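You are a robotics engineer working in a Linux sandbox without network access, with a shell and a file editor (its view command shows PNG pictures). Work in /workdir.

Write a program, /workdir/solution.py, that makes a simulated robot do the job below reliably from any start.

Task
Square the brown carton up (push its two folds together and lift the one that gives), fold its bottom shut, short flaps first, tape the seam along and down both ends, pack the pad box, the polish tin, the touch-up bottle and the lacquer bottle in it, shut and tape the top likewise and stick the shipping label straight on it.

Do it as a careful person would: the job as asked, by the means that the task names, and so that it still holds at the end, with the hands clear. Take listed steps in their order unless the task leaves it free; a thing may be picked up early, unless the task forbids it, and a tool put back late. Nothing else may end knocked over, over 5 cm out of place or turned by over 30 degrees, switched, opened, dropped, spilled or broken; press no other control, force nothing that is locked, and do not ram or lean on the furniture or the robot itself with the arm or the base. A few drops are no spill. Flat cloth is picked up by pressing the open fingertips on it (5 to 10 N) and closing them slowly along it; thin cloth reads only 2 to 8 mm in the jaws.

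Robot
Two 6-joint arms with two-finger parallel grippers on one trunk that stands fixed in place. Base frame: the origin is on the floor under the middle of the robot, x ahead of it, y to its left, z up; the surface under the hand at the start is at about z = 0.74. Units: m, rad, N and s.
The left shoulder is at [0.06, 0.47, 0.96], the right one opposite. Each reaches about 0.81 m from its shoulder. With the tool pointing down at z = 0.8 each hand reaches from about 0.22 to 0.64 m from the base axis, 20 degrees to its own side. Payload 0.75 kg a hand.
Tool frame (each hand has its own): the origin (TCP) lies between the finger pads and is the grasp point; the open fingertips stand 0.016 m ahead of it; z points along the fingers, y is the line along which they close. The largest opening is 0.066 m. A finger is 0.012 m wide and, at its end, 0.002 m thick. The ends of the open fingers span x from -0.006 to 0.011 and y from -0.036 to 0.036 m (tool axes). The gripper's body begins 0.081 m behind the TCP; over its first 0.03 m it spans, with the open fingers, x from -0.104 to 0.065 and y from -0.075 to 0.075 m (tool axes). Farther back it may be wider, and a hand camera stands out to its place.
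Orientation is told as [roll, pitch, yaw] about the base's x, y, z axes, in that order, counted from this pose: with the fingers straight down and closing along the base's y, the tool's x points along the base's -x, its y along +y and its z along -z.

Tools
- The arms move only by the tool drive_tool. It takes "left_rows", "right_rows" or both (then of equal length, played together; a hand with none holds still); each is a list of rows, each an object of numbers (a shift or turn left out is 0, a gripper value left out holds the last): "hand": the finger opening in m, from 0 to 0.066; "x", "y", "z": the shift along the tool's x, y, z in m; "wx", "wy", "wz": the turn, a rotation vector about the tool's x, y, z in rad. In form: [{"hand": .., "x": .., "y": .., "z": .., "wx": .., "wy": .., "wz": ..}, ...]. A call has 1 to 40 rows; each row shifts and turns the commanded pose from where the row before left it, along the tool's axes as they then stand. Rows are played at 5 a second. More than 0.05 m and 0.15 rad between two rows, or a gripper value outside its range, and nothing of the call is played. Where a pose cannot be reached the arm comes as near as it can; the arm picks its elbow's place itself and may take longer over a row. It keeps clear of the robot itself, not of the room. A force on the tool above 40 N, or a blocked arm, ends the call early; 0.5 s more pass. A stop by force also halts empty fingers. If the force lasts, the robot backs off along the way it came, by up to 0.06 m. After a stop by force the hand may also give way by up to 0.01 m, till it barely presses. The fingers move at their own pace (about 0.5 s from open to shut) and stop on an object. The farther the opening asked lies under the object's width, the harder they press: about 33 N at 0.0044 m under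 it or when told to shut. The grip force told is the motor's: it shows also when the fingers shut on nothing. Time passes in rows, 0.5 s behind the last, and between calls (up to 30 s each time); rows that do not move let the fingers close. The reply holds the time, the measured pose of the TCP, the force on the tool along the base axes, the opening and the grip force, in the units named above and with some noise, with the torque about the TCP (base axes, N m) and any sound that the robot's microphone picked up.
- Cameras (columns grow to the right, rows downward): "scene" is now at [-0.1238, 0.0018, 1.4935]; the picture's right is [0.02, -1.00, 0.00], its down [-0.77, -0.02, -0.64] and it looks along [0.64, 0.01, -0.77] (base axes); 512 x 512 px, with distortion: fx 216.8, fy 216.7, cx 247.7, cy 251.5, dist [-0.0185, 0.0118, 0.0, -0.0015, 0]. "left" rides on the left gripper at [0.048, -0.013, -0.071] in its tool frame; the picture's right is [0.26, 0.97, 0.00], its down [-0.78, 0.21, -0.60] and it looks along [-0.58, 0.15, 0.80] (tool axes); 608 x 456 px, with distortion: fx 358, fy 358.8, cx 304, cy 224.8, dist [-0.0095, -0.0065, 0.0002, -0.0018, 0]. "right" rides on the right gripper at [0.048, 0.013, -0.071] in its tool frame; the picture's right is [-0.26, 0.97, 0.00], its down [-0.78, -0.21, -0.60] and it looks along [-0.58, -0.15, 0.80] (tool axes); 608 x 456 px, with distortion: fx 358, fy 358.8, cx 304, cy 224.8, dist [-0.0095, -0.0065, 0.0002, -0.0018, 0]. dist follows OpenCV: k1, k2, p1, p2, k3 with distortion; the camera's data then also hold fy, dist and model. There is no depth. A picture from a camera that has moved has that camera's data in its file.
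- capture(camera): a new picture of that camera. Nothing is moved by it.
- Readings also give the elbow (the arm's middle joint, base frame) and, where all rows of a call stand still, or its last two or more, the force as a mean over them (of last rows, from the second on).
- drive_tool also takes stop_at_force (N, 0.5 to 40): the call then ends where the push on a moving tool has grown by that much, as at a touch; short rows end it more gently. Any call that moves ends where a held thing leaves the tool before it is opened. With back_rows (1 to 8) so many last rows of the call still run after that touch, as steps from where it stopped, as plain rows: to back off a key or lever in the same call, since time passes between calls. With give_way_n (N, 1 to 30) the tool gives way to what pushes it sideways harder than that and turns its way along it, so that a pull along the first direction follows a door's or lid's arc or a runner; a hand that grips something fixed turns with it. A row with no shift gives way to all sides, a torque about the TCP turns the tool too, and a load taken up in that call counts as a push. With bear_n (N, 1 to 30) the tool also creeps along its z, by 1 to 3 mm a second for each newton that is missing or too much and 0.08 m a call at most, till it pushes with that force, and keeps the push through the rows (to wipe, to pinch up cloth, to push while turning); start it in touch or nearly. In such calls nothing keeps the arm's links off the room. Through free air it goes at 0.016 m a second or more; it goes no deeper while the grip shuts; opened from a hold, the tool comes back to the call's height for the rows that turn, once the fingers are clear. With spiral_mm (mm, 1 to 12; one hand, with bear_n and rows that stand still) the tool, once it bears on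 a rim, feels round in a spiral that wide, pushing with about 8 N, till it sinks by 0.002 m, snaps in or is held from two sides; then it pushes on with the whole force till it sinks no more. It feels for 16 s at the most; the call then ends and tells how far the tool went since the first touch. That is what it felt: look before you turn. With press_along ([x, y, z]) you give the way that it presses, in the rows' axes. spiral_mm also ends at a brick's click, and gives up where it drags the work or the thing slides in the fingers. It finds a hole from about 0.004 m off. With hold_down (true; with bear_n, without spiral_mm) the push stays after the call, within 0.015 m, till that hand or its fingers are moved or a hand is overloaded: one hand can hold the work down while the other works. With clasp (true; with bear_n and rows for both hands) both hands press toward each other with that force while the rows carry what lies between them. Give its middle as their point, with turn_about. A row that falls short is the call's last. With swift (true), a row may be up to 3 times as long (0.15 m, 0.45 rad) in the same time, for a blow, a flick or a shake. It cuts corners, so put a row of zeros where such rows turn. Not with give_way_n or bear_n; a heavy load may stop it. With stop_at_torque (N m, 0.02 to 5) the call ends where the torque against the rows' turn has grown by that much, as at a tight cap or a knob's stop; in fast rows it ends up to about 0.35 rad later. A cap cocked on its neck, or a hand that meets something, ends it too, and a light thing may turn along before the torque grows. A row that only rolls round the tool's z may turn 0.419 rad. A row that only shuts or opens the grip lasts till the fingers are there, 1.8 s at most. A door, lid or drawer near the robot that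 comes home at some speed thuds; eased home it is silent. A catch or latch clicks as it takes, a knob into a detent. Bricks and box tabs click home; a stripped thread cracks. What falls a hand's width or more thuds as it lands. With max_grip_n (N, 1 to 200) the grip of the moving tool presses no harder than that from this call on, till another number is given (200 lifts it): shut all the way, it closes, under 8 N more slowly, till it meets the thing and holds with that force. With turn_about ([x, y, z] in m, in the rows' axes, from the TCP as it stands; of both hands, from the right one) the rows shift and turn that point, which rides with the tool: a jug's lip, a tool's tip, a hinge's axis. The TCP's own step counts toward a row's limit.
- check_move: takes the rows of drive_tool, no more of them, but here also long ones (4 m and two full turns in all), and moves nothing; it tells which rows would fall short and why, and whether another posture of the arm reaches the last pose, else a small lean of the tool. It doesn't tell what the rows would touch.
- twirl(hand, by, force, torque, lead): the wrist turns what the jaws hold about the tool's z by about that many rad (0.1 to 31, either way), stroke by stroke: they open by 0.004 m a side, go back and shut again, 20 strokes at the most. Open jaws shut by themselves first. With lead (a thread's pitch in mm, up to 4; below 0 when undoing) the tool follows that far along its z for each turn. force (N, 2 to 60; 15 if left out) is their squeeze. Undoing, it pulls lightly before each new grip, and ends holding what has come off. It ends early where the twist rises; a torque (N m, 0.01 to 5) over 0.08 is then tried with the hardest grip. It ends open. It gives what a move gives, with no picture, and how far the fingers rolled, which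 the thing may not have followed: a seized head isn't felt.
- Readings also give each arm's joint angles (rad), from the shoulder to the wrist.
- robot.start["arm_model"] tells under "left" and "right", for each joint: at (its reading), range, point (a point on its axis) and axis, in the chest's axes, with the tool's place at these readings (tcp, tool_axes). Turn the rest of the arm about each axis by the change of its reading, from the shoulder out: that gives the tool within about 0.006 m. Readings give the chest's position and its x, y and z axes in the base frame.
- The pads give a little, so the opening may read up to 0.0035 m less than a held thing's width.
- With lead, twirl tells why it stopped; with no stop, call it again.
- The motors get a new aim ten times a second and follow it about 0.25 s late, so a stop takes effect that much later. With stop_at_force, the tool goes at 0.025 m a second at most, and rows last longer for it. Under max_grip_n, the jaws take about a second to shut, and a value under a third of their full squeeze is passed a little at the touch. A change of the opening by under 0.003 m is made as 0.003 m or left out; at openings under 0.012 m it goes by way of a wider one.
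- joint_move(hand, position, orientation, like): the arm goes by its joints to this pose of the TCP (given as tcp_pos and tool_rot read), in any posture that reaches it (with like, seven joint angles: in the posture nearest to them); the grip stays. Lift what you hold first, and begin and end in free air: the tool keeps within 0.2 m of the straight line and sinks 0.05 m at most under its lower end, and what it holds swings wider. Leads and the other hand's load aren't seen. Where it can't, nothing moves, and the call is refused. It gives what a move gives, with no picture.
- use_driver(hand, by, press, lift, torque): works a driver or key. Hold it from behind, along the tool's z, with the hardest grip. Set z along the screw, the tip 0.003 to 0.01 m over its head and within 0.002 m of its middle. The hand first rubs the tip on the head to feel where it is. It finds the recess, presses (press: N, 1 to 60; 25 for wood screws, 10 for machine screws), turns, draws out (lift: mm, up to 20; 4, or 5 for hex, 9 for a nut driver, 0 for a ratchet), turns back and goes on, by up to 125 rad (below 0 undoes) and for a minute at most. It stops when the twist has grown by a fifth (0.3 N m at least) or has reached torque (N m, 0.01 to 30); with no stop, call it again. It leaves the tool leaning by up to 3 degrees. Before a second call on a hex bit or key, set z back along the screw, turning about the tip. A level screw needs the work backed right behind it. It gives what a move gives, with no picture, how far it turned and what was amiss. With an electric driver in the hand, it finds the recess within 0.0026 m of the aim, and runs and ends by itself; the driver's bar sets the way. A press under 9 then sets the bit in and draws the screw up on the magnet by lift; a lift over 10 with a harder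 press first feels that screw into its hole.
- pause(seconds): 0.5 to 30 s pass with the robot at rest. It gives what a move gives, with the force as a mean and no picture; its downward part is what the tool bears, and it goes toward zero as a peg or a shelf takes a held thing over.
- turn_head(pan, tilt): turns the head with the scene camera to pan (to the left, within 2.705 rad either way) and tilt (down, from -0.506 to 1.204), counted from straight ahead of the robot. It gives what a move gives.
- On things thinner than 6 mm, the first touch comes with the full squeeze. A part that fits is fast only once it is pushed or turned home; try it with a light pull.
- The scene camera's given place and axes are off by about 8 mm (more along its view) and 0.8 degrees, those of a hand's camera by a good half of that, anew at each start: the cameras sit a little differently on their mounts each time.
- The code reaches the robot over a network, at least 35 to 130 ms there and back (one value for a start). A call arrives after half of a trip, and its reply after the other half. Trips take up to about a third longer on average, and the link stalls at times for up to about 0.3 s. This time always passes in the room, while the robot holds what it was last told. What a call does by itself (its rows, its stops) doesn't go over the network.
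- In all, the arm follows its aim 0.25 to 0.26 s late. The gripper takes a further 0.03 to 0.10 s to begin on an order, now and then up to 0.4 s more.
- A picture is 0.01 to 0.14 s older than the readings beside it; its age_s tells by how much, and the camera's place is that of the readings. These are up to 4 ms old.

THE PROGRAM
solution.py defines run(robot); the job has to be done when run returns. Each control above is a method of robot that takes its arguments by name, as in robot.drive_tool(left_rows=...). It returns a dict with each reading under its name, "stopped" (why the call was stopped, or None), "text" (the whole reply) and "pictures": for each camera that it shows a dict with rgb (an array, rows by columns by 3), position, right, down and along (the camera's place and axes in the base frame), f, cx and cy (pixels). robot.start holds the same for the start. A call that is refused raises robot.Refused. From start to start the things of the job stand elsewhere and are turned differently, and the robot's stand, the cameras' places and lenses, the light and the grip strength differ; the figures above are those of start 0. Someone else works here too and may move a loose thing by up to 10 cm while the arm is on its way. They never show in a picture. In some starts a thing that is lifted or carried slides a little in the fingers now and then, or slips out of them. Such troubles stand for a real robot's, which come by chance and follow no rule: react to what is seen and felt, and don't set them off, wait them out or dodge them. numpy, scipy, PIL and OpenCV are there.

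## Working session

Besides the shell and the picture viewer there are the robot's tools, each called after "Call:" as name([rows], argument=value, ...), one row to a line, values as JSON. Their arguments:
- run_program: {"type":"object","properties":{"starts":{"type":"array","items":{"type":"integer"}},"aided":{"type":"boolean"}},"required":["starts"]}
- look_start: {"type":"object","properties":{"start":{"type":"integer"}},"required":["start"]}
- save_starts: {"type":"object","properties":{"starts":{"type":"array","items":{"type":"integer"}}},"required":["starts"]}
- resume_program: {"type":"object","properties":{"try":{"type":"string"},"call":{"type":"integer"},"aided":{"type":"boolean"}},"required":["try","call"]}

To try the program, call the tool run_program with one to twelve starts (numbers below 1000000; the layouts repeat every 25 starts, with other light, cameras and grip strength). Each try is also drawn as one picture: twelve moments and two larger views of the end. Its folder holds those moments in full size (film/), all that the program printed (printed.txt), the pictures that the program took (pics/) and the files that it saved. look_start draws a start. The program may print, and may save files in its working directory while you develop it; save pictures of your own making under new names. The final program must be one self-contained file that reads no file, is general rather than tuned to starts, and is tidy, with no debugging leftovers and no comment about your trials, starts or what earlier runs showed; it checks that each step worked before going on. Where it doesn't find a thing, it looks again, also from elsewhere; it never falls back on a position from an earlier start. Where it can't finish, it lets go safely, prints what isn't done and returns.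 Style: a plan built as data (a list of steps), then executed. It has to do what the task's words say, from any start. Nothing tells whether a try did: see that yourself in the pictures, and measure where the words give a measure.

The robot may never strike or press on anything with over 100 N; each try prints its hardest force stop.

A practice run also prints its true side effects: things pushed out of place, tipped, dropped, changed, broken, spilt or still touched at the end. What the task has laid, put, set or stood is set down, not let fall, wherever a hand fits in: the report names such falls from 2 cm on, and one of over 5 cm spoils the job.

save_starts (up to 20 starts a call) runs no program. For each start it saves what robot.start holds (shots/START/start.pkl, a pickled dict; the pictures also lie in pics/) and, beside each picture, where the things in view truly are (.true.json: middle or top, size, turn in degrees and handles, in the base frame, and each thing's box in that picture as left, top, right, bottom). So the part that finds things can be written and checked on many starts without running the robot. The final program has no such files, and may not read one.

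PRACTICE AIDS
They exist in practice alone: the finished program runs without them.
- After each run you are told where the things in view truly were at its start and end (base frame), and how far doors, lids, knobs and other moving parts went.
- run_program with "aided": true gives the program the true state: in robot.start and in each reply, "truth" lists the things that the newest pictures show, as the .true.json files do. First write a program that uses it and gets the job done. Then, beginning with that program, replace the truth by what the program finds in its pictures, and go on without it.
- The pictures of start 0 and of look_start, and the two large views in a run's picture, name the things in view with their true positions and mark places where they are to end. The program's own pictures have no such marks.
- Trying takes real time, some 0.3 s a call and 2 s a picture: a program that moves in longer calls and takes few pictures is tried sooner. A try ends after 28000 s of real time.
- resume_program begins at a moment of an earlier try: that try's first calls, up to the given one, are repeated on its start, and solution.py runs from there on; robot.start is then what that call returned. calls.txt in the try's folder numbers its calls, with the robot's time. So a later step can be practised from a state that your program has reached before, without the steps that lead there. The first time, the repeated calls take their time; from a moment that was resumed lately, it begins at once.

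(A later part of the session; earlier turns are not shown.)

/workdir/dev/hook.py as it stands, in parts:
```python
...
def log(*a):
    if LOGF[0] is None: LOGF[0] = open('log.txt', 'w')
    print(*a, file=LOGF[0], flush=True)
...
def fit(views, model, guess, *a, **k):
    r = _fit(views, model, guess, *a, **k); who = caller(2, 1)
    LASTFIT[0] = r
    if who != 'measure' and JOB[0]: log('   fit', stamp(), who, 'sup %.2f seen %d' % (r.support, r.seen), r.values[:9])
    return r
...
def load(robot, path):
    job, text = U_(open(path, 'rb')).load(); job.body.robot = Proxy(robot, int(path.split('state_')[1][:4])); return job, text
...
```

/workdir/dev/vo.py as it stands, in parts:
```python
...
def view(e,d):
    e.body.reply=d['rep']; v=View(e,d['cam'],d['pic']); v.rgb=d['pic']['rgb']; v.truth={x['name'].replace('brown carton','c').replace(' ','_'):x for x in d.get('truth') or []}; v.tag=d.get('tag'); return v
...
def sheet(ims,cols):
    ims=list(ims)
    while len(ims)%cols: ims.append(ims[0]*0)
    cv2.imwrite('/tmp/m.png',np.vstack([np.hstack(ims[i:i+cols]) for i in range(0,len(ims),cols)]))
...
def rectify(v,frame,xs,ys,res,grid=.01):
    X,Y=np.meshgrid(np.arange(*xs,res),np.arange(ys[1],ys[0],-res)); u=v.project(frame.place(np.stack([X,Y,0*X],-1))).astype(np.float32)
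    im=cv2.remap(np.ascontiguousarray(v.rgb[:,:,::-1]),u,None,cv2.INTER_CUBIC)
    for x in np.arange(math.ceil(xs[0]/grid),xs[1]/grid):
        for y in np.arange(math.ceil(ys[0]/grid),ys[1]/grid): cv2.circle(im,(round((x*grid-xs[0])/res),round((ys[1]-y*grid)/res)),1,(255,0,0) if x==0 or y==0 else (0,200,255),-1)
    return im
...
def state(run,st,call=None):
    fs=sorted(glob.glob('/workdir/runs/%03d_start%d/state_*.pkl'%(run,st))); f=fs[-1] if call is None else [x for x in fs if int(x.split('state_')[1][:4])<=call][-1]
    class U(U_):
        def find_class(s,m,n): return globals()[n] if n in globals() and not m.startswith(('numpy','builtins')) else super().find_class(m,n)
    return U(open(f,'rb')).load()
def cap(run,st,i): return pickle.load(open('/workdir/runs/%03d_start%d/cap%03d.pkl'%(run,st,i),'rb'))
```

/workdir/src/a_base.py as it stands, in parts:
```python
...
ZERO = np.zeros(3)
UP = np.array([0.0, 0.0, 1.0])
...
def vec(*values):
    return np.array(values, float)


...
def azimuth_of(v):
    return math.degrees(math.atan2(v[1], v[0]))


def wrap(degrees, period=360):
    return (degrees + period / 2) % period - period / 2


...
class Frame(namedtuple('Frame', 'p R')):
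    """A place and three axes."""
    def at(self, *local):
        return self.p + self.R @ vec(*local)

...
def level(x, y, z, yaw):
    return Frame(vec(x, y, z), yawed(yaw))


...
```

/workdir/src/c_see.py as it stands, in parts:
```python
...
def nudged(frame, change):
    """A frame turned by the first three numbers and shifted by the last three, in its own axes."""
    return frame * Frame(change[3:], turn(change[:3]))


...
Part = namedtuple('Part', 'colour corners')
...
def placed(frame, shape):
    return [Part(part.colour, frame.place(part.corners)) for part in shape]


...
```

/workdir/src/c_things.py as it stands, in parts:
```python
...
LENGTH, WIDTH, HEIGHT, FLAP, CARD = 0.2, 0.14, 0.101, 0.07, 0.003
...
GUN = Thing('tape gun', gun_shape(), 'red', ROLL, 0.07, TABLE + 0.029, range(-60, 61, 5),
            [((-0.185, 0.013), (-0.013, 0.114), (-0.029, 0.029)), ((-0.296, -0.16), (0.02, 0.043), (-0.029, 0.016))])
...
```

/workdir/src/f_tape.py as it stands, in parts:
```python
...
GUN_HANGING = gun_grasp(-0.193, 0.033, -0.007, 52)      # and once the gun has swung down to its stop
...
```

View /tmp/m.png

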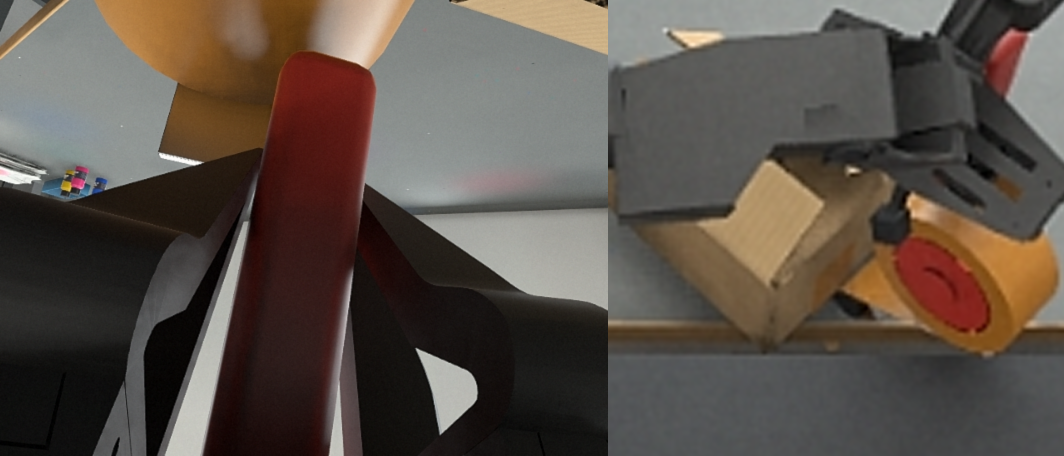

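```bash
cd /workdir && export OMP_NUM_THREADS=1 OPENBLAS_NUM_THREADS=1 && cat > /tmp/b.py <<'E'
exec(open('dev/vo.py').read())
import re
def truth_gun(t,mine):
    def res(v):
        g = nudged(mine, v); return np.r_[(g.at(-.1415, .0505, 0) - t['centre']) / .0005, (g.at(-.2345, .0335, 0) - t['handles'][0]) / .0005, (np.degrees(np.arccos(g.R[2, 2])) - t['tilt']) / .5, v[:3] / .05]
    return nudged(mine, least_squares(res, np.zeros(6)).x)
data=[]
for st in (0,3,5,8,9,11,13,16,17,21,22):
    L=open('runs/081_start%d/log.txt'%st).read().split('\n'); step=None; box=None
    for i,l in enumerate(L):
        if l.startswith('##'): step=int(re.search(r'#(\d+) c',l).group(1)); look=None
        if 'LOOK' in l: look=l
        if 'measure_grasp' in l and 'confirm_carton' in L[i-1]:
            c=int(re.search(r' c(\d+) ',l).group(1)); job,_=state(81,st,step); e=job.eyes
            if look:
                m=re.search(r'\((.*?)\) y(\S+)',look); job.carton=level(*(vec(*m.group(1).split())/1000),float(m.group(2)))
            ds=[cap(81,st,c-2),cap(81,st,c-1)]; vs=[view(e,d) for d in ds]; T={}
            for v in vs: T.update(v.truth)
            if 'c_left_wall' not in T or 'c_right_wall' not in T or 'handles' not in T['red_tape_gun']: continue
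            tool=e.body.tool('left'); a,b=vec(*T['c_left_wall']['centre']),vec(*T['c_right_wall']['centre'])
            tb=level(*((a+b)/2)[:2],job.carton.p[2],job.carton.yaw+wrap(azimuth_of(a-b)-job.carton.yaw,180))
            g=tb.inverse*truth_gun(T['red_tape_gun'],tool*GUN_HANGING.inverse)
            data.append((st,c,step,job.carton,tool,g,job.shape))
pickle.dump([(st,c,step,tuple(b),tuple(t),tuple(g),[tuple(p) for p in sh]) for st,c,step,b,t,g,sh in data],open('/tmp/gd.pkl','wb')); print(len(data))
E
python3 /tmp/b.py
cat > /tmp/c.py <<'E'
exec(open('dev/vo.py').read())
np.set_printoptions(precision=1)
R=[]
for st,c,step,b,t,g,sh in pickle.load(open('/tmp/gd.pkl','rb')):
    box,tool,g=Frame(*b),Frame(*t),Frame(*g); shape=[Part(*p) for p in sh]; job,_=state(81,st,step); e=job.eyes
    vs=[view(e,cap(81,st,c-2)),view(e,cap(81,st,c-1))]; grasp=GUN_HANGING; rad=(0.02, 0.012, 0.006, 0.003, 0.002)
    row=[]
    def rec(f): 
        l=box.inverse*f; row.append(np.r_[(g.p-l.p)*1000,np.degrees(np.arcsin(g.R[2,2])-np.arcsin(l.R[2,2]))])
    rec(tool*grasp.inverse)
    r=fit(vs,lambda ch:(placed(tool*nudged(grasp,ch).inverse,GUN.shape),[v.frame for v in vs]),np.zeros(6),(0.02, 0.1, 0.02, 0.006, 0.0015, 0.006),rad); rec(tool*nudged(grasp,r.values).inverse)
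    r=fit(vs[:1],lambda ch:(placed(tool*nudged(grasp,ch).inverse,GUN.shape),[vs[0].frame]),np.zeros(6),(0.02, 0.1, 0.02, 0.006, 0.0015, 0.006),rad); rec(tool*nudged(grasp,r.values).inverse)
    def m(v):
        hand=nudged(tool,v[6:]); return placed(hand*nudged(grasp,v[:6]).inverse,GUN.shape),[hand*tool.inverse*vs[0].frame,vs[1].frame]
    r=fit(vs,m,np.zeros(12),(0.02, 0.1, 0.02, 0.006, 0.0015, 0.006,.015,.015,.015,.003,.003,.003),rad); f=nudged(tool,r.values[6:])*nudged(grasp,r.values[:6]).inverse; rec(f)
    rb=fit(vs[1:],lambda v:(placed(box*level(*v[:2],0,v[2]),shape),[vs[1].frame]),ZERO,(.004,.004,1),(.008,.004)); 
    l=(box*level(*rb.values[:2],0,rb.values[2])).inverse*f; row.append(np.r_[(g.p-l.p)*1000,0])
    R.append(row); print(st,c,*[x[[1,3]] for x in row],'sup %.2f'%r.support,rb.seen)
R=np.array(R); print(R.mean(0)); print(R.std(0))
E
python3 /tmp/c.py
```

```text
24
0 110 [-0.4  1. ] [-6.5 -0.9] [-5.4 -0.6] [-2.9  0.5] [0.9 0. ] sup 0.73 36
0 197 [3.1 1.4] [-5.3 -0.9] [-3.7 -0.6] [-3.8 -0.2] [1.4 0. ] sup 0.69 35
3 116 [7.4 1.7] [7.1 1.3] [-2.6 -1.1] [ 2.7 -0.1] [1.9 0. ] sup 0.75 61
3 247 [7.8 1.9] [3.7 0.7] [-4.4 -1.4] [ 1.3 -0.4] [2.8 0. ] sup 0.71 48
3 258 [5.3 1. ] [8.7 1.4] [ 0.5 -0.8] [ 5.4 -0. ] [6.4 0. ] sup 0.73 52
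3 269 [5.3 1.3] [7.9 1.6] [-1.5 -0.9] [ 3.9 -0. ] [5.6 0. ] sup 0.74 57
5 118 [7.  1.6] [-1.9 -0.8] [-2.1 -0.8] [1.  0.5] [3. 0.] sup 0.72 37
8 121 [10.5  1.5] [5.6 0.1] [ 2.8 -0.7] [5.8 0.2] [7. 0.] sup 0.68 37
8 214 [7.9 1.6] [ 0.4 -0.5] [-0.3 -0.6] [2.2 0. ] [3.9 0. ] sup 0.66 35
8 240 [7.2 1.2] [ 1.1 -0.6] [ 0.5 -0.7] [ 2.  -0.4] [4.2 0. ] sup 0.66 50
9 110 [7.7 1.4] [ 0.1 -0.3] [-1.8 -1.1] [3.  0.6] [5.1 0. ] sup 0.73 52
9 197 [10.   2.3] [-1.3 -0.6] [-2.6 -0.9] [3.  0.8] [6.4 0. ] sup 0.69 44
11 110 [7.  1.6] [1.7 0.4] [4.1 0.5] [3.2 1.3] [3.7 0. ] sup 0.70 54
11 203 [0.3 0.1] [ 0.3 -0.1] [2.8 0.8] [2.3 0.8] [5.3 0. ] sup 0.67 49
13 121 [6.2 1.2] [-0.1 -0.7] [ 0.6 -0.6] [2.7 0.6] [4. 0.] sup 0.71 45
13 208 [6.2 1.1] [-3.1 -1.8] [ 0.3 -0.8] [-0.8 -0.8] [1.4 0. ] sup 0.68 36
16 120 [5.1 1.1] [1.9 0.1] [-0.2 -0.2] [2.8 0.6] [5.2 0. ] sup 0.70 38
16 213 [6.7 1.7] [-1.6 -0.7] [ 0.2 -0.1] [0.5 0. ] [2.9 0. ] sup 0.66 38
17 112 [5.1 1.4] [4.5 0.6] [-0.2 -0.6] [ 2.8 -0. ] [4.7 0. ] sup 0.74 54
17 230 [3.3 1.3] [0.5 0. ] [-2.5 -0.8] [ 0.1 -0.2] [2.7 0. ] sup 0.72 51
21 118 [2.2 0.5] [-8.6 -3.2] [-0.7 -0.7] [-2.3 -0.2] [0.5 0. ] sup 0.74 45
21 231 [4.8 0.8] [-3.9 -2.3] [ 1.7 -0.5] [-0.9 -0.5] [1.9 0. ] sup 0.70 40
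22 121 [3.1 1.1] [1.7 0.9] [-3.1 -0.9] [2.  0.8] [3.1 0. ] sup 0.71 54
22 208 [-14.8  -2.3] [1.7 1.3] [-5.7 -1.4] [1.9 1.1] [4.4 0. ] sup 0.73 49
[[-0.3  4.8 -0.3  1.2]
 [-1.7  0.6  1.6 -0.2]
 [-1.3 -1.   1.7 -0.6]
 [-6.3  1.6  1.2  0.2]
 [-7.9  3.7  1.2  0. ]]
[[1.9 4.9 2.3 0.8]
 [1.7 4.3 1.4 1.1]
 [1.7 2.5 1.  0.5]
 [1.8 2.3 1.  0.5]
 [2.1 1.8 1.  0. ]]
```

```bash
cd /workdir && export OMP_NUM_THREADS=1 OPENBLAS_NUM_THREADS=1 && cat > /tmp/a.py <<'E'
exec(open('dev/vo.py').read())
import re
ims=[]
for st,nxt in ((22,'turn it'),(5,'turn it'),(3,'stick the'),(0,'turn it')):
    L=open('runs/081_start%d/log.txt'%st).read(); m=re.search(r'## %s.*#(\d+) c(\d+)'%nxt,L); call,c=map(int,m.groups())
    job,_=state(81,st,call); e=job.eyes
    for i in (c-2,c-1):
        d=cap(81,st,i); v=view(e,d)
        top=rectify(v,job.carton*Frame(UP*CARD,np.eye(3)),(-.11,.11),(-.05,.05),.0005,grid=.05)
        end=-1 if d['cam']=='right' else 1
        wall=job.carton*Frame(vec(end*.103,0,0),np.c_[vec(0,0,-1),vec(0,1,0),vec(1,0,0)])
        ims.append(np.hstack([top,rectify(v,wall,(-.01,.08),(-.05,.05),.0005,grid=.05)]))
sheet(ims,2)
E
python3 /tmp/a.py
```

```text
(no output)
```

View /tmp/m.png

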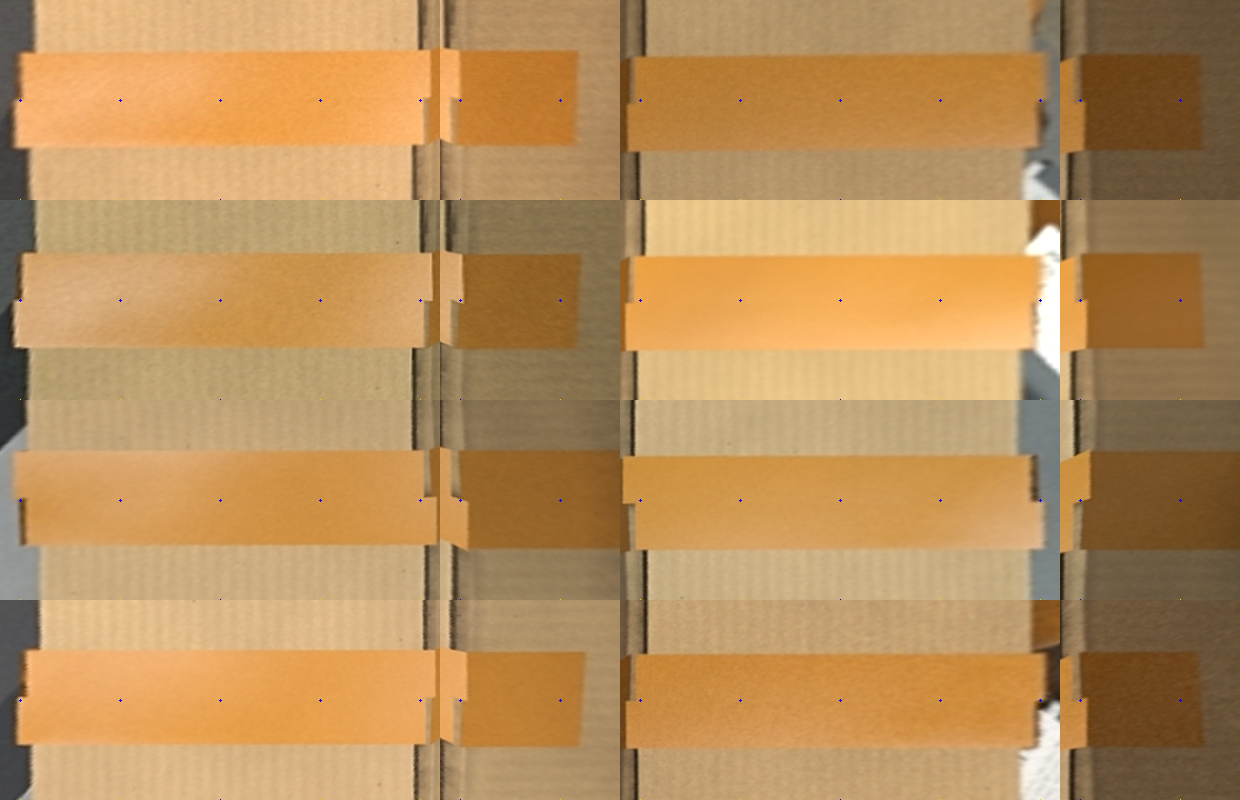

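```bash
cd /workdir && f(){ sed -E 's/(fb|kb|lb|lw|rb|ft|kt|lt|rt)=(8[5-9]|9[0-2]) //g; s/c\([-0-9 ]*\) y[-0-9]+ t90//; s/op \([0-9 ]*\)//' | cut -c1-${1:-170}; }; awk '/^## tape the top/{p=1} p' runs/081_start8/log.txt | tail -32 | f; echo ==== 5; awk '/^## turn/{p=1} p' runs/081_start5/log.txt | f 230 | head -50
```

```text
   MOVED #974-975 pad_box [0.395, 0.033, 0.761] -135.0 -> [0.419, 0.061, 0.761] -140.0 tilt 0 glide<let_go<let_go
   > #978 heard: snap | travel<put_gun_back
   fit #988 c266 attempt sup 0.91 seen 560 [ 0.018 -0.    -2.791 92.057 94.11  89.435 82.914 90.637]
   fit #993 c269 attempt sup 0.90 seen 579 [-0.     0.    -0.013 91.797 90.693 89.233 82.451 90.032]
   LOOK #993 c269 (388 41 842) y41.1 [92 91 89 82 90] | true mid(392 36 792) 
   FAIL check #1005 c275
   fit #1010 c278 confirm_carton sup 0.80 seen 543 [0.    0.001 0.128]
   #1011 c278 slide_box 0.35,0.003,0.842,42,0.03,0.05 mid(364 3 792)  | miss (3 0 -4) (2 0 2)  
   fit #1016 c281 attempt sup 0.95 seen 546 [ 0.003 -0.001 -1.525 91.858 86.058 90.611 82.812 91.392]
   LOOK #1016 c281 (360 8 842) y44.5 [92 86 91 83 91] | true mid(364 3 792) 
   meas #1023 c283 inspect<locate tape gun sup 0.85 seen 480 (558 348 769) y1 err (-5 4 0) y-0.5 tilt 0
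   meas #1026 c284 confirm<take_gun tape gun sup 0.91 seen 179 (558 348 769) y1 err (-4 4 0) y-0.4 tilt 0
   #1032 c284 take_gun wait  | miss (-2 0 -1) (-1 -2 0)  
   #1034 c284 take_gun wait  | miss (-4 -1 -6) (-1 -2 0)  ROLLER (351 130 -48) pitch 130 roll 49 yaw 28 | mine (344 134 -52)
   fit #1039 c286 measure_grasp sup 0.60 seen 159 [ 0.002 -0.041 -0.016 -0.002  0.001 -0.002]
   fit #1042 c287 confirm_carton sup 0.87 seen 47 [-0.003  0.002 -0.669]
   fit #1044 c289 measure_grasp sup 0.68 seen 177 [-0.006  0.013 -0.019 -0.001  0.001  0.001]
   #1045 c289 roll -0.13,-0.043,92,0,0  | miss (5 1 -5) (-1 -2 0)  ROLLER (-129 2 -48) pitch 90 roll 0 yaw -2 | mine (-126 -1 -48)
   #1050 c289 lay_tape 0.065,0,0,20  | miss (-1 0 1) (1 -5 0)  ROLLER (-136 1 -42) pitch 90 roll 0 yaw 0 | mine (-132 -1 -42)
   #1051 c289 roll -0.118,-0.043,92,0,0  | miss (0 -1 0) (1 -5 0)  ROLLER (-120 1 -42) pitch 91 roll 0 yaw 0 | mine (-119 -1 -43)
   #1052 c289 roll -0.115,-0.043,92,5.5,0  | miss (7 2 0) (1 -5 0)  ROLLER (-111 -2 -42) pitch 90 roll 0 yaw 0 | mine (-107 -3 -42)
   #1053 c289 roll -0.115,-0.043,92,6.6,0  | miss (7 3 1) (2 -5 0)  ROLLER (-114 2 -43) pitch 90 roll 0 yaw 0 | mine (-105 0 -42)
   #1054 c289 roll -0.115,-0.043,92,7.97,0  | miss (11 5 0) (2 -5 0)  ROLLER (-112 2 -47) pitch 89 roll 0 yaw 0 | mine (-99 1 -44)
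   #1055 c289 roll -0.115,-0.012,92,5.5,1  | miss (12 6 -2) (2 -5 0)  ROLLER (-112 4 -16) pitch 88 roll 0 yaw -3 | mine (-97 0 -13)
   #1056 c289 roll -0.115,-0.012,92,6.6,1.2  | miss (14 8 -2) (2 -5 0)  ROLLER (-111 0 -11) pitch 88 roll 0 yaw 0 | mine (-97 0 -9)
   #1057 c289 roll -0.115,-0.012,92,7.97,1.45  | miss (15 8 1) (2 -4 0)  ROLLER (-111 1 -8) pitch 88 roll 0 yaw -2 | mine (-94 0 -5)
   FAIL #1057 c289 the tape does not take on the near end @ tape_seam>lay_tape
   LET GO #1057 c289 t=1961
   MOVED #987-1073 pad_box [0.419, 0.061, 0.761] -140.0 -> [0.397, 0.033, 0.761] -133.0 tilt 0 watch<look_at_carton<look_at_carton
   fit #1073 c292 attempt sup 0.95 seen 595 [ 0.002  0.001 -0.406 92.009 86.226 90.813 82.514 92.108]
   LOOK #1073 c292 (369 11 842) y48.1 [92 86 91 83 92] | true mid(372 5 792) 
   FAIL check #1085 c298
==== 5
## turn it over #465 c123 t=907
   fit #470 c126 confirm_carton sup 0.80 seen 425 [ 0.     0.001 -0.06 ]
   #471 c126 slide_box 0.36,-0.04,0.911,90,0.03,0.05 mid(358 -37 861)  | miss (-1 -2 2) (-2 0 1)  
   fit #476 c129 attempt sup 0.91 seen 540 [-0.002 -0.001 -0.454 88.358 92.725 85.56  85.306 86.018]
   LOOK #476 c129 (357 -42 912) y89.5 [88 93 86 85 86] | true mid(358 -37 861) 
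   fit #481 c132 confirm_carton sup 0.86 seen 388 [0.  0.  0.1]
   #482 c132 roll_box 0.357,-0.0422,0.882,89.5,180,0,5 mid(358 -39 900)  | miss (-2 -2 0) (1 -3 -2)  
   #483 c132 roll_box 0.36,-0.04,0.882,90,0,0,5 mid(349 -34 851) c(414 -33 822) y-91 t66 | miss (0 -1 1) (0 -2 -1)  
   #484 c132 set_box_down 0.36,-0.04,0.842,90,0,0.035,0 mid(272 -36 792)  | miss (0 -2 1) (0 0 -1)  
   fit #489 c135 attempt sup 0.10 seen 496 [-0.007  0.005 -3.773 87.204  0.096 -8.517  3.294  0.453]
   fit #489 c135 attempt sup 0.89 seen 318 [-0.001  0.003 -1.048 91.086  3.656  0.095  3.271  1.275]
   fit #489 c135 attempt sup 0.89 seen 318 [-0.001  0.003 -1.049 91.077  3.668  0.067  3.266  1.272]
   fit #489 c135 attempt sup 0.56 seen 287 [ -0.004  -0.015  -7.187  92.267   2.697 -45.      3.643 -21.305]
   fit #489 c135 attempt sup 0.37 seen 321 [  0.     -0.014   4.815  91.693  88.106 -45.     89.657 -22.732]
   fit #489 c135 attempt sup 0.66 seen 349 [-0.001  0.003 -0.99  91.113 87.136  0.096 89.589  1.311]
   fit #489 c135 attempt sup 0.40 seen 575 [-0.002  0.005 -7.188 94.795 88.526 42.064 91.481 25.054]
   fit #489 c135 attempt sup 0.28 seen 411 [ 0.     0.004  4.899 88.681 87.553 91.491 92.348 87.43 ]
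   fit #494 c138 attempt sup 0.80 seen 334 [-0.    -0.001 -0.301 91.573  0.713 -0.685  3.466  2.652]
   LOOK #494 c138 (271 -41 842) y88.7 [92  1 -1  3  3] | true mid(272 -36 792) 
## spread the top's long flaps #494 c138 t=964
   fit #499 c141 confirm_carton sup 0.74 seen 242 [-0.001 -0.002  0.637]
   > #500 left hand out of reach, approached as far as the arm can: row 4 (row 4: the arm would meet the robot's body; short by 0.008 m and 0.0 rad) | sweep<slide_box
   #500 c141 slide_box 0.35,0.003,0.842,42,0.03,0.05 mid(272 -36 792)  | miss (0 0 0) (0 0 0)  
   FAIL #500 c141 a hand fell short @ flare_long_flaps>slide_box>sweep
   LET GO #500 c141 t=973
   fit #511 c144 attempt sup 0.82 seen 310 [ 0.    -0.    -0.028 91.743  1.499 -1.448  3.504  2.719]
   LOOK #511 c144 (271 -41 842) y88.6 [92  1 -1  4  3] | true mid(272 -36 792) 
   FAIL check #511 c144
   fit #516 c147 confirm_carton sup 0.73 seen 250 [-0.001 -0.001  0.494]
   > #517 left hand out of reach, approached as far as the arm can: row 4 (row 4: the arm would meet the robot's body; short by 0.008 m and 0.0 rad) | sweep<slide_box
   #517 c147 slide_box 0.35,0.003,0.842,42,0.03,0.05 mid(272 -36 792)  | miss (0 0 0) (0 0 0)  
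   FAIL #517 c147 a hand fell short @ flare_long_flaps>slide_box>sweep
   LET GO #517 c147 t=995
   fit #528 c150 attempt sup 0.75 seen 391 [ 0.    -0.     0.206 91.339  3.876 -0.425  3.22   2.725]
   fit #528 c150 attempt sup 0.75 seen 391 [ 0.    -0.     0.206 91.339  3.876 -0.425  3.22   2.725]
   fit #528 c150 attempt sup 0.75 seen 391 [ 0.    -0.011  0.2   91.341  3.863 -0.422  3.226  2.711]
   fit #528 c150 attempt sup 0.73 seen 361 [ -0.003  -0.033  -5.785  91.351   3.755 -42.895   3.215   2.664]
   fit #528 c150 attempt sup 0.50 seen 398 [  0.001  -0.033   0.111  91.546  86.838 -45.508  89.688   2.856]
   fit #528 c150 attempt sup 0.51 seen 443 [ 0.    -0.011  0.248 91.396 86.77  -0.479 90.142  2.743]
   fit #528 c150 attempt sup 0.34 seen 509 [ 0.     0.001 -0.128 86.757 80.227 47.399 86.426 37.512]
   fit #528 c150 attempt sup 0.28 seen 495 [ 0.001 -0.01   0.805 86.834 91.355 83.518 90.    86.687]
   LOOK #528 c150 (271 -41 842) y88.8 [91  4  0  3  3] | true mid(272 -36 792) 
   FAIL check #528 c150
   fit #533 c153 confirm_carton sup 0.71 seen 254 [-0.001 -0.001  0.488]
   > #534 left hand out of reach, approached as far as the arm can: row 4 (row 4: the arm would meet the robot's body; short by 0.009 m and 0.0 rad) | sweep<slide_box
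   #534 c153 slide_box 0.35,0.003,0.842,42,0.03,0.05 mid(272 -36 792)  | miss (0 0 0) (0 0 0)  
   FAIL #534 c153 a hand fell short @ flare_long_flaps>slide_box>sweep
   LET GO #534 c153 t=1018
   fit #545 c156 attempt sup 0.75 seen 322 [-0.    -0.    -0.204 91.494  2.554 -2.026  3.818  3.191]
   fit #545 c156 attempt sup 0.75 seen 322 [-0.    -0.    -0.204 91.494  2.554 -2.026  3.818  3.191]
```

```bash
cd /workdir && f(){ sed -E 's/op \([0-9 ]*\)//' | cut -c1-${1:-170}; }; echo ==== 10; awk '/^## stand/{p=1} p' runs/081_start10/log.txt | grep -v 'fit ' | f 200 | head -60
```

```text
==== 10
## stand it up #287 c68 t=522
   #300 c71 roll_box 0.369,-0.0392,0.93,90.4,10,0,5 lw=89 mid(370 -38 903) c(370 -37 831) y-90 t0 | miss (-1 0 0) (-1 1 1)  
   #301 c71 roll_box 0.387,-0.04,0.93,90,100,0,5 lw=89 mid(363 -39 927) c(291 -39 927) y-90 t91 | miss (1 0 -4) (1 0 -2)  
   #302 c71 set_box_down 0.387,-0.04,0.89,90,100,0.035,0 lw=90 mid(362 -39 861) c(291 -38 861) y-91 t90 | miss (1 0 1) (0 0 1)  
   LOOK #314 c74 (359 -40 912) y89.2 [90 -1  0  2  1] | true lw=90 mid(362 -39 861) c(291 -38 861) y-91 t90
## spread the bottom's long flaps #314 c74 t=574
   #320 c77 slide_box 0.345,0.015,0.911,41,0.03,0.05 lw=90 mid(344 12 861) c(295 65 861) y-139 t90 | miss (0 0 0) (0 0 0)  
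   LOOK #325 c80 (340 11 912) y41.3 [91  1  0  0  2] | true lw=90 mid(344 12 861) c(295 65 861) y-139 t90
   #332 c83 bend_flaps 2.34,0.055,0.02,0 lw=90 mid(344 12 861) c(295 65 861) y-139 t90 | miss (0 -1 3) (-1 1 4)  
   #336 c83 bend_flaps -75,0.041,0,6 fb=-22 kb=-39 lw=87 mid(306 48 873) c(262 104 859) y-139 t79 | miss (-3 5 -9) (9 -11 -10)  
   #337 c83 bend_flaps wait fb=-22 kb=-39 lw=87 mid(306 48 873) c(262 103 859) y-139 t79 | miss (-3 5 -9) (9 -11 -12)  
   #338 c83 bend_flaps -30,0.085,0.04,0 fb=-21 kb=-36 lw=87 mid(320 32 861) c(275 88 861) y-138 t90 | miss (-2 1 -4) (4 -3 -5)  
   LOOK #343 c86 (316 32 912) y41.3 [ 88   0 -23   2 -35] | true fb=-21 kb=-36 lw=87 mid(320 32 861) c(275 88 861) y-138 t90
   FAIL check #343 c86
   #349 c89 slide_box 0.345,0.015,0.911,41,0.03,0.05 fb=-18 kb=-32 lw=90 mid(342 22 861) c(298 79 861) y-143 t90 | miss (1 -1 0) (0 0 1)  
   LOOK #354 c92 (338 21 912) y37.1 [ 90   0 -19   0 -31] | true fb=-18 kb=-32 lw=90 mid(342 22 861) c(298 79 861) y-143 t90
   #360 c95 slide_box 0.345,0.015,0.911,41,0.03,0.05 fb=-18 kb=-32 lw=90 mid(342 20 861) c(298 77 861) y-142 t90 | miss (0 -1 1) (1 -1 1)  
   LOOK #365 c98 (339 21 912) y37.8 [ 91   1 -18   2 -32] | true fb=-18 kb=-32 lw=90 mid(342 20 861) c(298 77 861) y-142 t90
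   #371 c101 slide_box 0.345,0.015,0.911,41,0.03,0.05 fb=-18 kb=-32 lw=91 mid(343 22 861) c(297 76 861) y-142 t90 | miss (1 0 1) (1 1 1)  
   LOOK #376 c104 (340 22 912) y38.2 [ 92   0 -18   1 -32] | true fb=-18 kb=-32 lw=91 mid(343 22 861) c(297 76 861) y-142 t90
   #382 c107 bend_flaps 0,0.055,0.02,0 fb=-18 kb=-32 lw=91 mid(343 22 861) c(297 76 861) y-142 t90 | miss (-1 -1 3) (1 -1 2)  
   #386 c107 bend_flaps -75,0.041,0,6 fb=-23 kb=-39 lw=90 mid(308 62 871) c(264 117 860) y-142 t81 | miss (-4 5 -8) (7 -6 1)  
   #387 c107 bend_flaps wait fb=-23 kb=-39 lw=90 mid(308 61 871) c(264 117 860) y-142 t81 | miss (-3 4 -7) (7 -6 0)  
   #388 c107 bend_flaps -30,0.085,0.04,0 fb=-21 kb=-39 lw=90 mid(320 48 861) c(275 103 861) y-141 t90 | miss (-1 0 -2) (-1 0 5)  
   LOOK #393 c110 (316 47 912) y38.2 [ 90   0 -23   2 -38] | true fb=-21 kb=-39 lw=90 mid(320 48 861) c(275 103 861) y-141 t90
   FAIL check #393 c110
   #399 c113 slide_box 0.345,0.015,0.911,41,0.03,0.05 fb=-19 kb=-32 lw=91 mid(342 23 861) c(297 78 861) y-143 t90 | miss (2 1 1) (1 0 1)  
   LOOK #404 c116 (338 22 912) y37.2 [ 92   1 -19   0 -32] | true fb=-19 kb=-32 lw=91 mid(342 23 861) c(297 78 861) y-143 t90
   #410 c119 slide_box 0.345,0.015,0.911,41,0.03,0.05 fb=-19 kb=-31 lw=91 mid(342 23 861) c(297 78 861) y-142 t90 | miss (1 0 1) (2 1 1)  
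   LOOK #415 c122 (339 22 912) y37.6 [ 92   0 -19   1 -31] | true fb=-19 kb=-31 lw=91 mid(342 23 861) c(297 78 861) y-142 t90
   #421 c125 slide_box 0.345,0.015,0.911,41,0.03,0.05 fb=-19 kb=-31 lw=91 mid(342 23 861) c(297 79 861) y-142 t90 | miss (0 1 0) (2 -1 2)  
   LOOK #426 c128 (339 23 912) y37.9 [ 92   0 -18   0 -31] | true fb=-19 kb=-31 lw=91 mid(342 23 861) c(297 79 861) y-142 t90
   #432 c131 bend_flaps 0,0.055,0.02,0 fb=-19 kb=-31 lw=91 mid(342 23 861) c(297 79 861) y-142 t90 | miss (0 0 1) (1 0 1)  
   #436 c131 bend_flaps -75,0.041,0,6 fb=-22 kb=-39 lw=90 mid(306 65 870) c(262 121 861) y-142 t82 | miss (-2 4 -5) (8 -5 2)  
   #437 c131 bend_flaps wait fb=-22 kb=-39 lw=90 mid(306 64 870) c(262 121 861) y-142 t82 | miss (-2 4 -5) (8 -5 0)  
   #438 c131 bend_flaps -30,0.085,0.04,0 fb=-21 kb=-39 lw=90 mid(317 52 861) c(272 108 861) y-142 t90 | miss (0 1 -2) (-1 0 3)  
   LOOK #443 c134 (313 52 912) y37.9 [ 91   0 -21   2 -39] | true fb=-21 kb=-39 lw=90 mid(317 52 861) c(272 108 861) y-142 t90
   FAIL check #443 c134
   #449 c137 slide_box 0.345,0.015,0.911,41,0.03,0.05 fb=-20 kb=-31 lw=92 mid(343 23 861) c(298 79 861) y-143 t90 | miss (1 0 2) (2 0 2)  
   LOOK #454 c140 (340 23 912) y37.1 [ 92   1 -19  -1 -30] | true fb=-20 kb=-31 lw=92 mid(343 23 861) c(298 79 861) y-143 t90
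   #460 c143 slide_box 0.345,0.015,0.911,41,0.03,0.05 fb=-20 kb=-31 lw=92 mid(344 23 861) c(298 79 861) y-143 t90 | miss (2 0 1) (3 0 1)  
   LOOK #465 c146 (340 22 912) y36.8 [ 93   1 -20  -1 -31] | true fb=-20 kb=-31 lw=92 mid(344 23 861) c(298 79 861) y-143 t90
   #471 c149 slide_box 0.345,0.015,0.911,41,0.03,0.05 fb=-19 kb=-31 lw=92 mid(344 24 861) c(298 80 861) y-143 t90 | miss (2 1 2) (2 -1 1)  
   LOOK #476 c152 (340 24 912) y36.6 [ 93   3 -20   0 -30] | true fb=-19 kb=-31 lw=92 mid(344 24 861) c(298 80 861) y-143 t90
   > #478 right hand out of reach, approached as far as the arm can: row 12 (row 12: the arm is stretched; short by 0.003 m and 0.0 rad) | travel<approach
   FAIL #478 c152 a hand fell short @ flare_long_flaps>bend_flaps>approach_carton>approach>travel
   LET GO #478 c152 t=826
   LOOK #487 c155 (340 24 912) y36.6 [ 93   0 -20   1 -30] | true fb=-19 kb=-31 lw=92 mid(344 24 861) c(298 80 861) y-143 t90
   FAIL check #487 c155
```

```bash
cd /workdir && f(){ sed -E 's/(fb|kb|lb|lw|rb|ft|kt|lt|rt)=(8[5-9]|9[0-2]) //g; s/op \([0-9 ]*\)//' | cut -c1-${1:-170}; }; echo ==== 3; awk '/^## stick/{p=1} p' runs/081_start3/log.txt | grep -v -E 'fit |MOVED'| f 200 | head -16; echo; echo ==== roll; grep -h -E 'roll_box 0.3[0-9]*,-0.0[0-9]*,0.882,90,0,0,5|set_box_down.*,90,0,0.035' runs/081_start*/log.txt runs/078_start*/log.txt | f 150; echo ==== slides to label; for d in runs/081_start*; do awk '/^## stick/{p=1} p' $d/log.txt | grep -E 'slide_box' | f 150 | sed "s/^/${d##*start} /" | head -3; done
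```

```text
==== 3
## stick the label on #1107 c274 t=2167
   #1114 c277 slide_box 0.37,-0.07,0.842,90,0.03,0.05 mid(344 -82 792) c(412 -107 792) y-112 t90 | miss (-1 3 1) (-1 -7 -4)  
   LOOK #1119 c280 (339 -82 842) y67.3 [93 88 94 82 87] | true mid(344 -82 792) c(412 -107 792) y-112 t90
   #1125 c283 slide_box 0.37,-0.07,0.842,90,0.03,0.05 mid(346 -82 792) c(415 -105 792) y-111 t90 | miss (-1 3 0) (-1 -8 -4)  
   LOOK #1130 c286 (341 -82 842) y69.1 [92 87 86 81 87] | true mid(346 -82 792) c(415 -105 792) y-111 t90
   #1136 c289 slide_box 0.37,-0.07,0.842,90,0.03,0.05 mid(347 -82 792) c(415 -105 792) y-110 t90 | miss (-3 2 1) (-2 -8 -4)  
   LOOK #1141 c292 (340 -82 842) y69.1 [92 87 86 82 87] | true mid(347 -82 792) c(415 -105 792) y-110 t90
   FAIL #1141 c292 the carton does not come along @ stick_label>slide_box
   LET GO #1141 c292 t=2222
   LOOK #1148 c295 (340 -82 842) y69.3 [92 87 98 82 87] | true mid(347 -82 792) c(415 -105 792) y-110 t90
   meas #1153 c298 is_labelled<action label sup 0.23 seen 150 None guess off (-244 -428 31) tilt 0
   meas #1158 c301 is_labelled<action label sup 0.23 seen 150 None guess off (-244 -428 31) tilt 0
   FAIL check #1158 c301
   #1164 c304 slide_box 0.37,-0.07,0.842,90,0.03,0.05 mid(346 -83 792) c(414 -105 792) y-110 t90 | miss (-1 0 1) (-2 -7 -5)  
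   LOOK #1169 c307 (341 -83 842) y69.2 [93 87 99 82 87] | true mid(346 -83 792) c(414 -105 792) y-110 t90
   #1175 c310 slide_box 0.37,-0.07,0.842,90,0.03,0.05 mid(346 -83 792) c(414 -105 792) y-110 t90 | miss (-1 0 1) (-1 -9 -6)  

==== roll
   #468 c124 roll_box 0.36,-0.04,0.882,90,0,0,5 mid(360 -36 862) c(432 -35 862) y-91 t90 | miss (1 1 -2) (-1 1 0)  
   #469 c124 set_box_down 0.36,-0.04,0.842,90,0,0.035,0 mid(362 -36 792) c(433 -35 792) y-91 t90 | miss (-1 0 -1) (0 2 0)  
   #458 c124 roll_box 0.36,-0.085,0.882,90,0,0,5 mid(360 -86 867) c(432 -87 866) y-92 t90 | miss (2 -1 2) (-1 -1 0)  
   #459 c124 set_box_down 0.36,-0.085,0.842,90,0,0.035,0 mid(358 -86 792) c(430 -87 792) y-93 t90 | miss (1 -2 4) (-2 0 1)  
   #510 c135 roll_box 0.36,-0.04,0.882,90,0,0,5 mid(360 -41 866) c(432 -40 866) y-90 t90 | miss (4 2 0) (-1 1 1)  
   #511 c135 set_box_down 0.36,-0.04,0.842,90,0,0.035,0 mid(360 -42 792) c(431 -40 792) y-90 t90 | miss (0 0 2) (1 -1 1)  
   #501 c134 roll_box 0.36,-0.04,0.882,90,0,0,5 mid(355 -42 866) c(427 -42 867) y-92 t90 | miss (2 2 0) (-2 2 0)  
   #502 c134 set_box_down 0.36,-0.04,0.842,90,0,0.035,0 mid(354 -44 792) c(427 -43 792) y-91 t90 | miss (0 1 1) (1 0 1)  
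   #488 c126 roll_box 0.36,-0.04,0.882,90,0,0,5 mid(364 -38 864) c(437 -36 864) y-91 t90 | miss (2 -1 1) (-1 -1 1)  
   #489 c126 set_box_down 0.36,-0.04,0.842,90,0,0.035,0 mid(364 -38 792) c(435 -36 792) y-91 t90 | miss (0 0 2) (1 -1 -1)  
   #614 c158 roll_box 0.36,-0.04,0.882,90,0,0,5 mid(362 -40 860) c(434 -41 861) y-88 t90 | miss (-1 -1 -2) (3 -1 0)  
   #615 c158 set_box_down 0.36,-0.04,0.842,90,0,0.035,0 mid(362 -39 792) c(434 -40 792) y-88 t90 | miss (0 0 -1) (1 0 0)  
   #516 c135 roll_box 0.36,-0.085,0.882,90,0,0,5 mid(362 -84 865) c(433 -85 866) y-92 t90 | miss (2 0 0) (0 0 0)  
   #517 c135 set_box_down 0.36,-0.085,0.842,90,0,0.035,0 mid(362 -85 792) c(433 -86 792) y-92 t90 | miss (0 1 4) (2 0 0)  
   #652 c162 roll_box 0.36,-0.04,0.882,90,0,0,5 mid(363 -39 862) c(435 -38 864) y-91 t91 | miss (1 1 1) (-4 1 -3)  
   #653 c162 set_box_down 0.36,-0.04,0.842,90,0,0.035,0 mid(363 -40 792) c(435 -39 792) y-91 t90 | miss (-2 0 0) (1 -3 -2)  
   #483 c132 roll_box 0.36,-0.04,0.882,90,0,0,5 mid(349 -34 851) c(414 -33 822) y-91 t66 | miss (0 -1 1) (0 -2 -1)  
   #484 c132 set_box_down 0.36,-0.04,0.842,90,0,0.035,0 mid(272 -36 792) c(344 -35 792) y-91 t90 | miss (0 -2 1) (0 0 -1)  
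   #508 c135 roll_box 0.36,-0.04,0.882,90,0,0,5 mid(360 -44 862) c(433 -45 863) y-92 t90 | miss (1 0 -1) (-2 1 1)  
   #509 c135 set_box_down 0.36,-0.04,0.842,90,0,0.035,0 mid(360 -44 792) c(432 -44 792) y-92 t90 | miss (1 0 -1) (0 -1 0)  
   #443 c124 roll_box 0.36,-0.085,0.882,90,0,0,5 mid(358 -84 865) c(430 -84 866) y-92 t91 | miss (3 2 2) (-3 3 0)  
   #444 c124 set_box_down 0.36,-0.085,0.842,90,0,0.035,0 mid(357 -85 792) c(429 -85 792) y-92 t90 | miss (-2 -1 2) (0 1 1)  
   #574 c182 roll_box 0.36,-0.045,0.882,90,0,0,5 mid(360 -41 864) c(432 -41 865) y-92 t90 | miss (4 1 2) (-2 1 -1)  
   #469 c140 roll_box 0.36,-0.04,0.882,90,0,0,5 mid(362 -32 867) c(433 -31 868) y-91 t91 | miss (2 3 4) (-1 2 0)  
   #571 c175 roll_box 0.36,-0.04,0.882,90,0,0,5 mid(360 -34 857) c(432 -34 856) y-91 t89 | miss (3 0 -3) (1 0 -3)  
==== slides to label
0    #779 c205 slide_box 0.37,-0.09,0.842,90,0.03,0.05 mid(361 -87 792) c(433 -89 792) y-93 t90 | miss (0 0 0) (-2 0 1)  
11    #774 c211 slide_box 0.37,-0.12,0.842,90,0.03,0.05 mid(360 -125 792) c(431 -132 792) y-98 t90 | miss (4 -3 6) (-2 0 -1)  
13    #821 c216 slide_box 0.37,-0.07,0.842,90,0.03,0.05 lt=94 rt=93 mid(349 -78 792) c(419 -91 792) y-102 t90 | miss (-1 1 1) (0 1 0)  
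13    #832 c222 slide_box 0.37,-0.07,0.842,90,0.03,0.05 lt=94 mid(366 -72 792) c(437 -73 792) y-91 t90 | miss (-2 2 0) (0 0 0)  
16    #817 c221 slide_box 0.37,-0.07,0.842,90,0.03,0.05 mid(337 -85 792) c(405 -110 792) y-113 t90 | miss (0 2 0) (0 1 2)  
16    #828 c227 slide_box 0.37,-0.07,0.842,90,0.03,0.05 mid(368 -76 792) c(440 -77 792) y-93 t90 | miss (-1 2 1) (1 1 1)  
17    #864 c238 slide_box 0.37,-0.07,0.842,90,0.03,0.05 mid(347 -79 792) c(415 -102 792) y-110 t90 | miss (-2 3 3) (0 -2 0)  
17    #875 c244 slide_box 0.37,-0.07,0.842,90,0.03,0.05 mid(374 -70 792) c(446 -71 792) y-92 t90 | miss (-1 2 2) (1 -2 -1)  
21    #921 c239 slide_box 0.37,-0.07,0.842,90,0.03,0.05 mid(361 -66 792) c(433 -71 792) y-91 t90 | miss (-2 3 0) (2 0 -2)  
22    #819 c216 slide_box 0.37,-0.12,0.842,90,0.03,0.05 mid(360 -122 792) c(432 -129 792) y-97 t90 | miss (2 0 3) (0 -1 1)  
3    #1114 c277 slide_box 0.37,-0.07,0.842,90,0.03,0.05 mid(344 -82 792) c(412 -107 792) y-112 t90 | miss (-1 3 1) (-1 -7 -4)  
3    #1125 c283 slide_box 0.37,-0.07,0.842,90,0.03,0.05 mid(346 -82 792) c(415 -105 792) y-111 t90 | miss (-1 3 0) (-1 -8 -4)  
3    #1136 c289 slide_box 0.37,-0.07,0.842,90,0.03,0.05 mid(347 -82 792) c(415 -105 792) y-110 t90 | miss (-3 2 1) (-2 -8 -4)  
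9    #743 c205 slide_box 0.37,-0.115,0.842,90,0.03,0.05 mid(352 -122 792) c(422 -135 792) y-102 t90 | miss (-1 -2 6) (2 -1 0)  
9    #754 c211 slide_box 0.37,-0.115,0.842,90,0.03,0.05 mid(365 -120 792) c(437 -121 792) y-94 t90 | miss (-1 -3 5) (2 0 1)  
```

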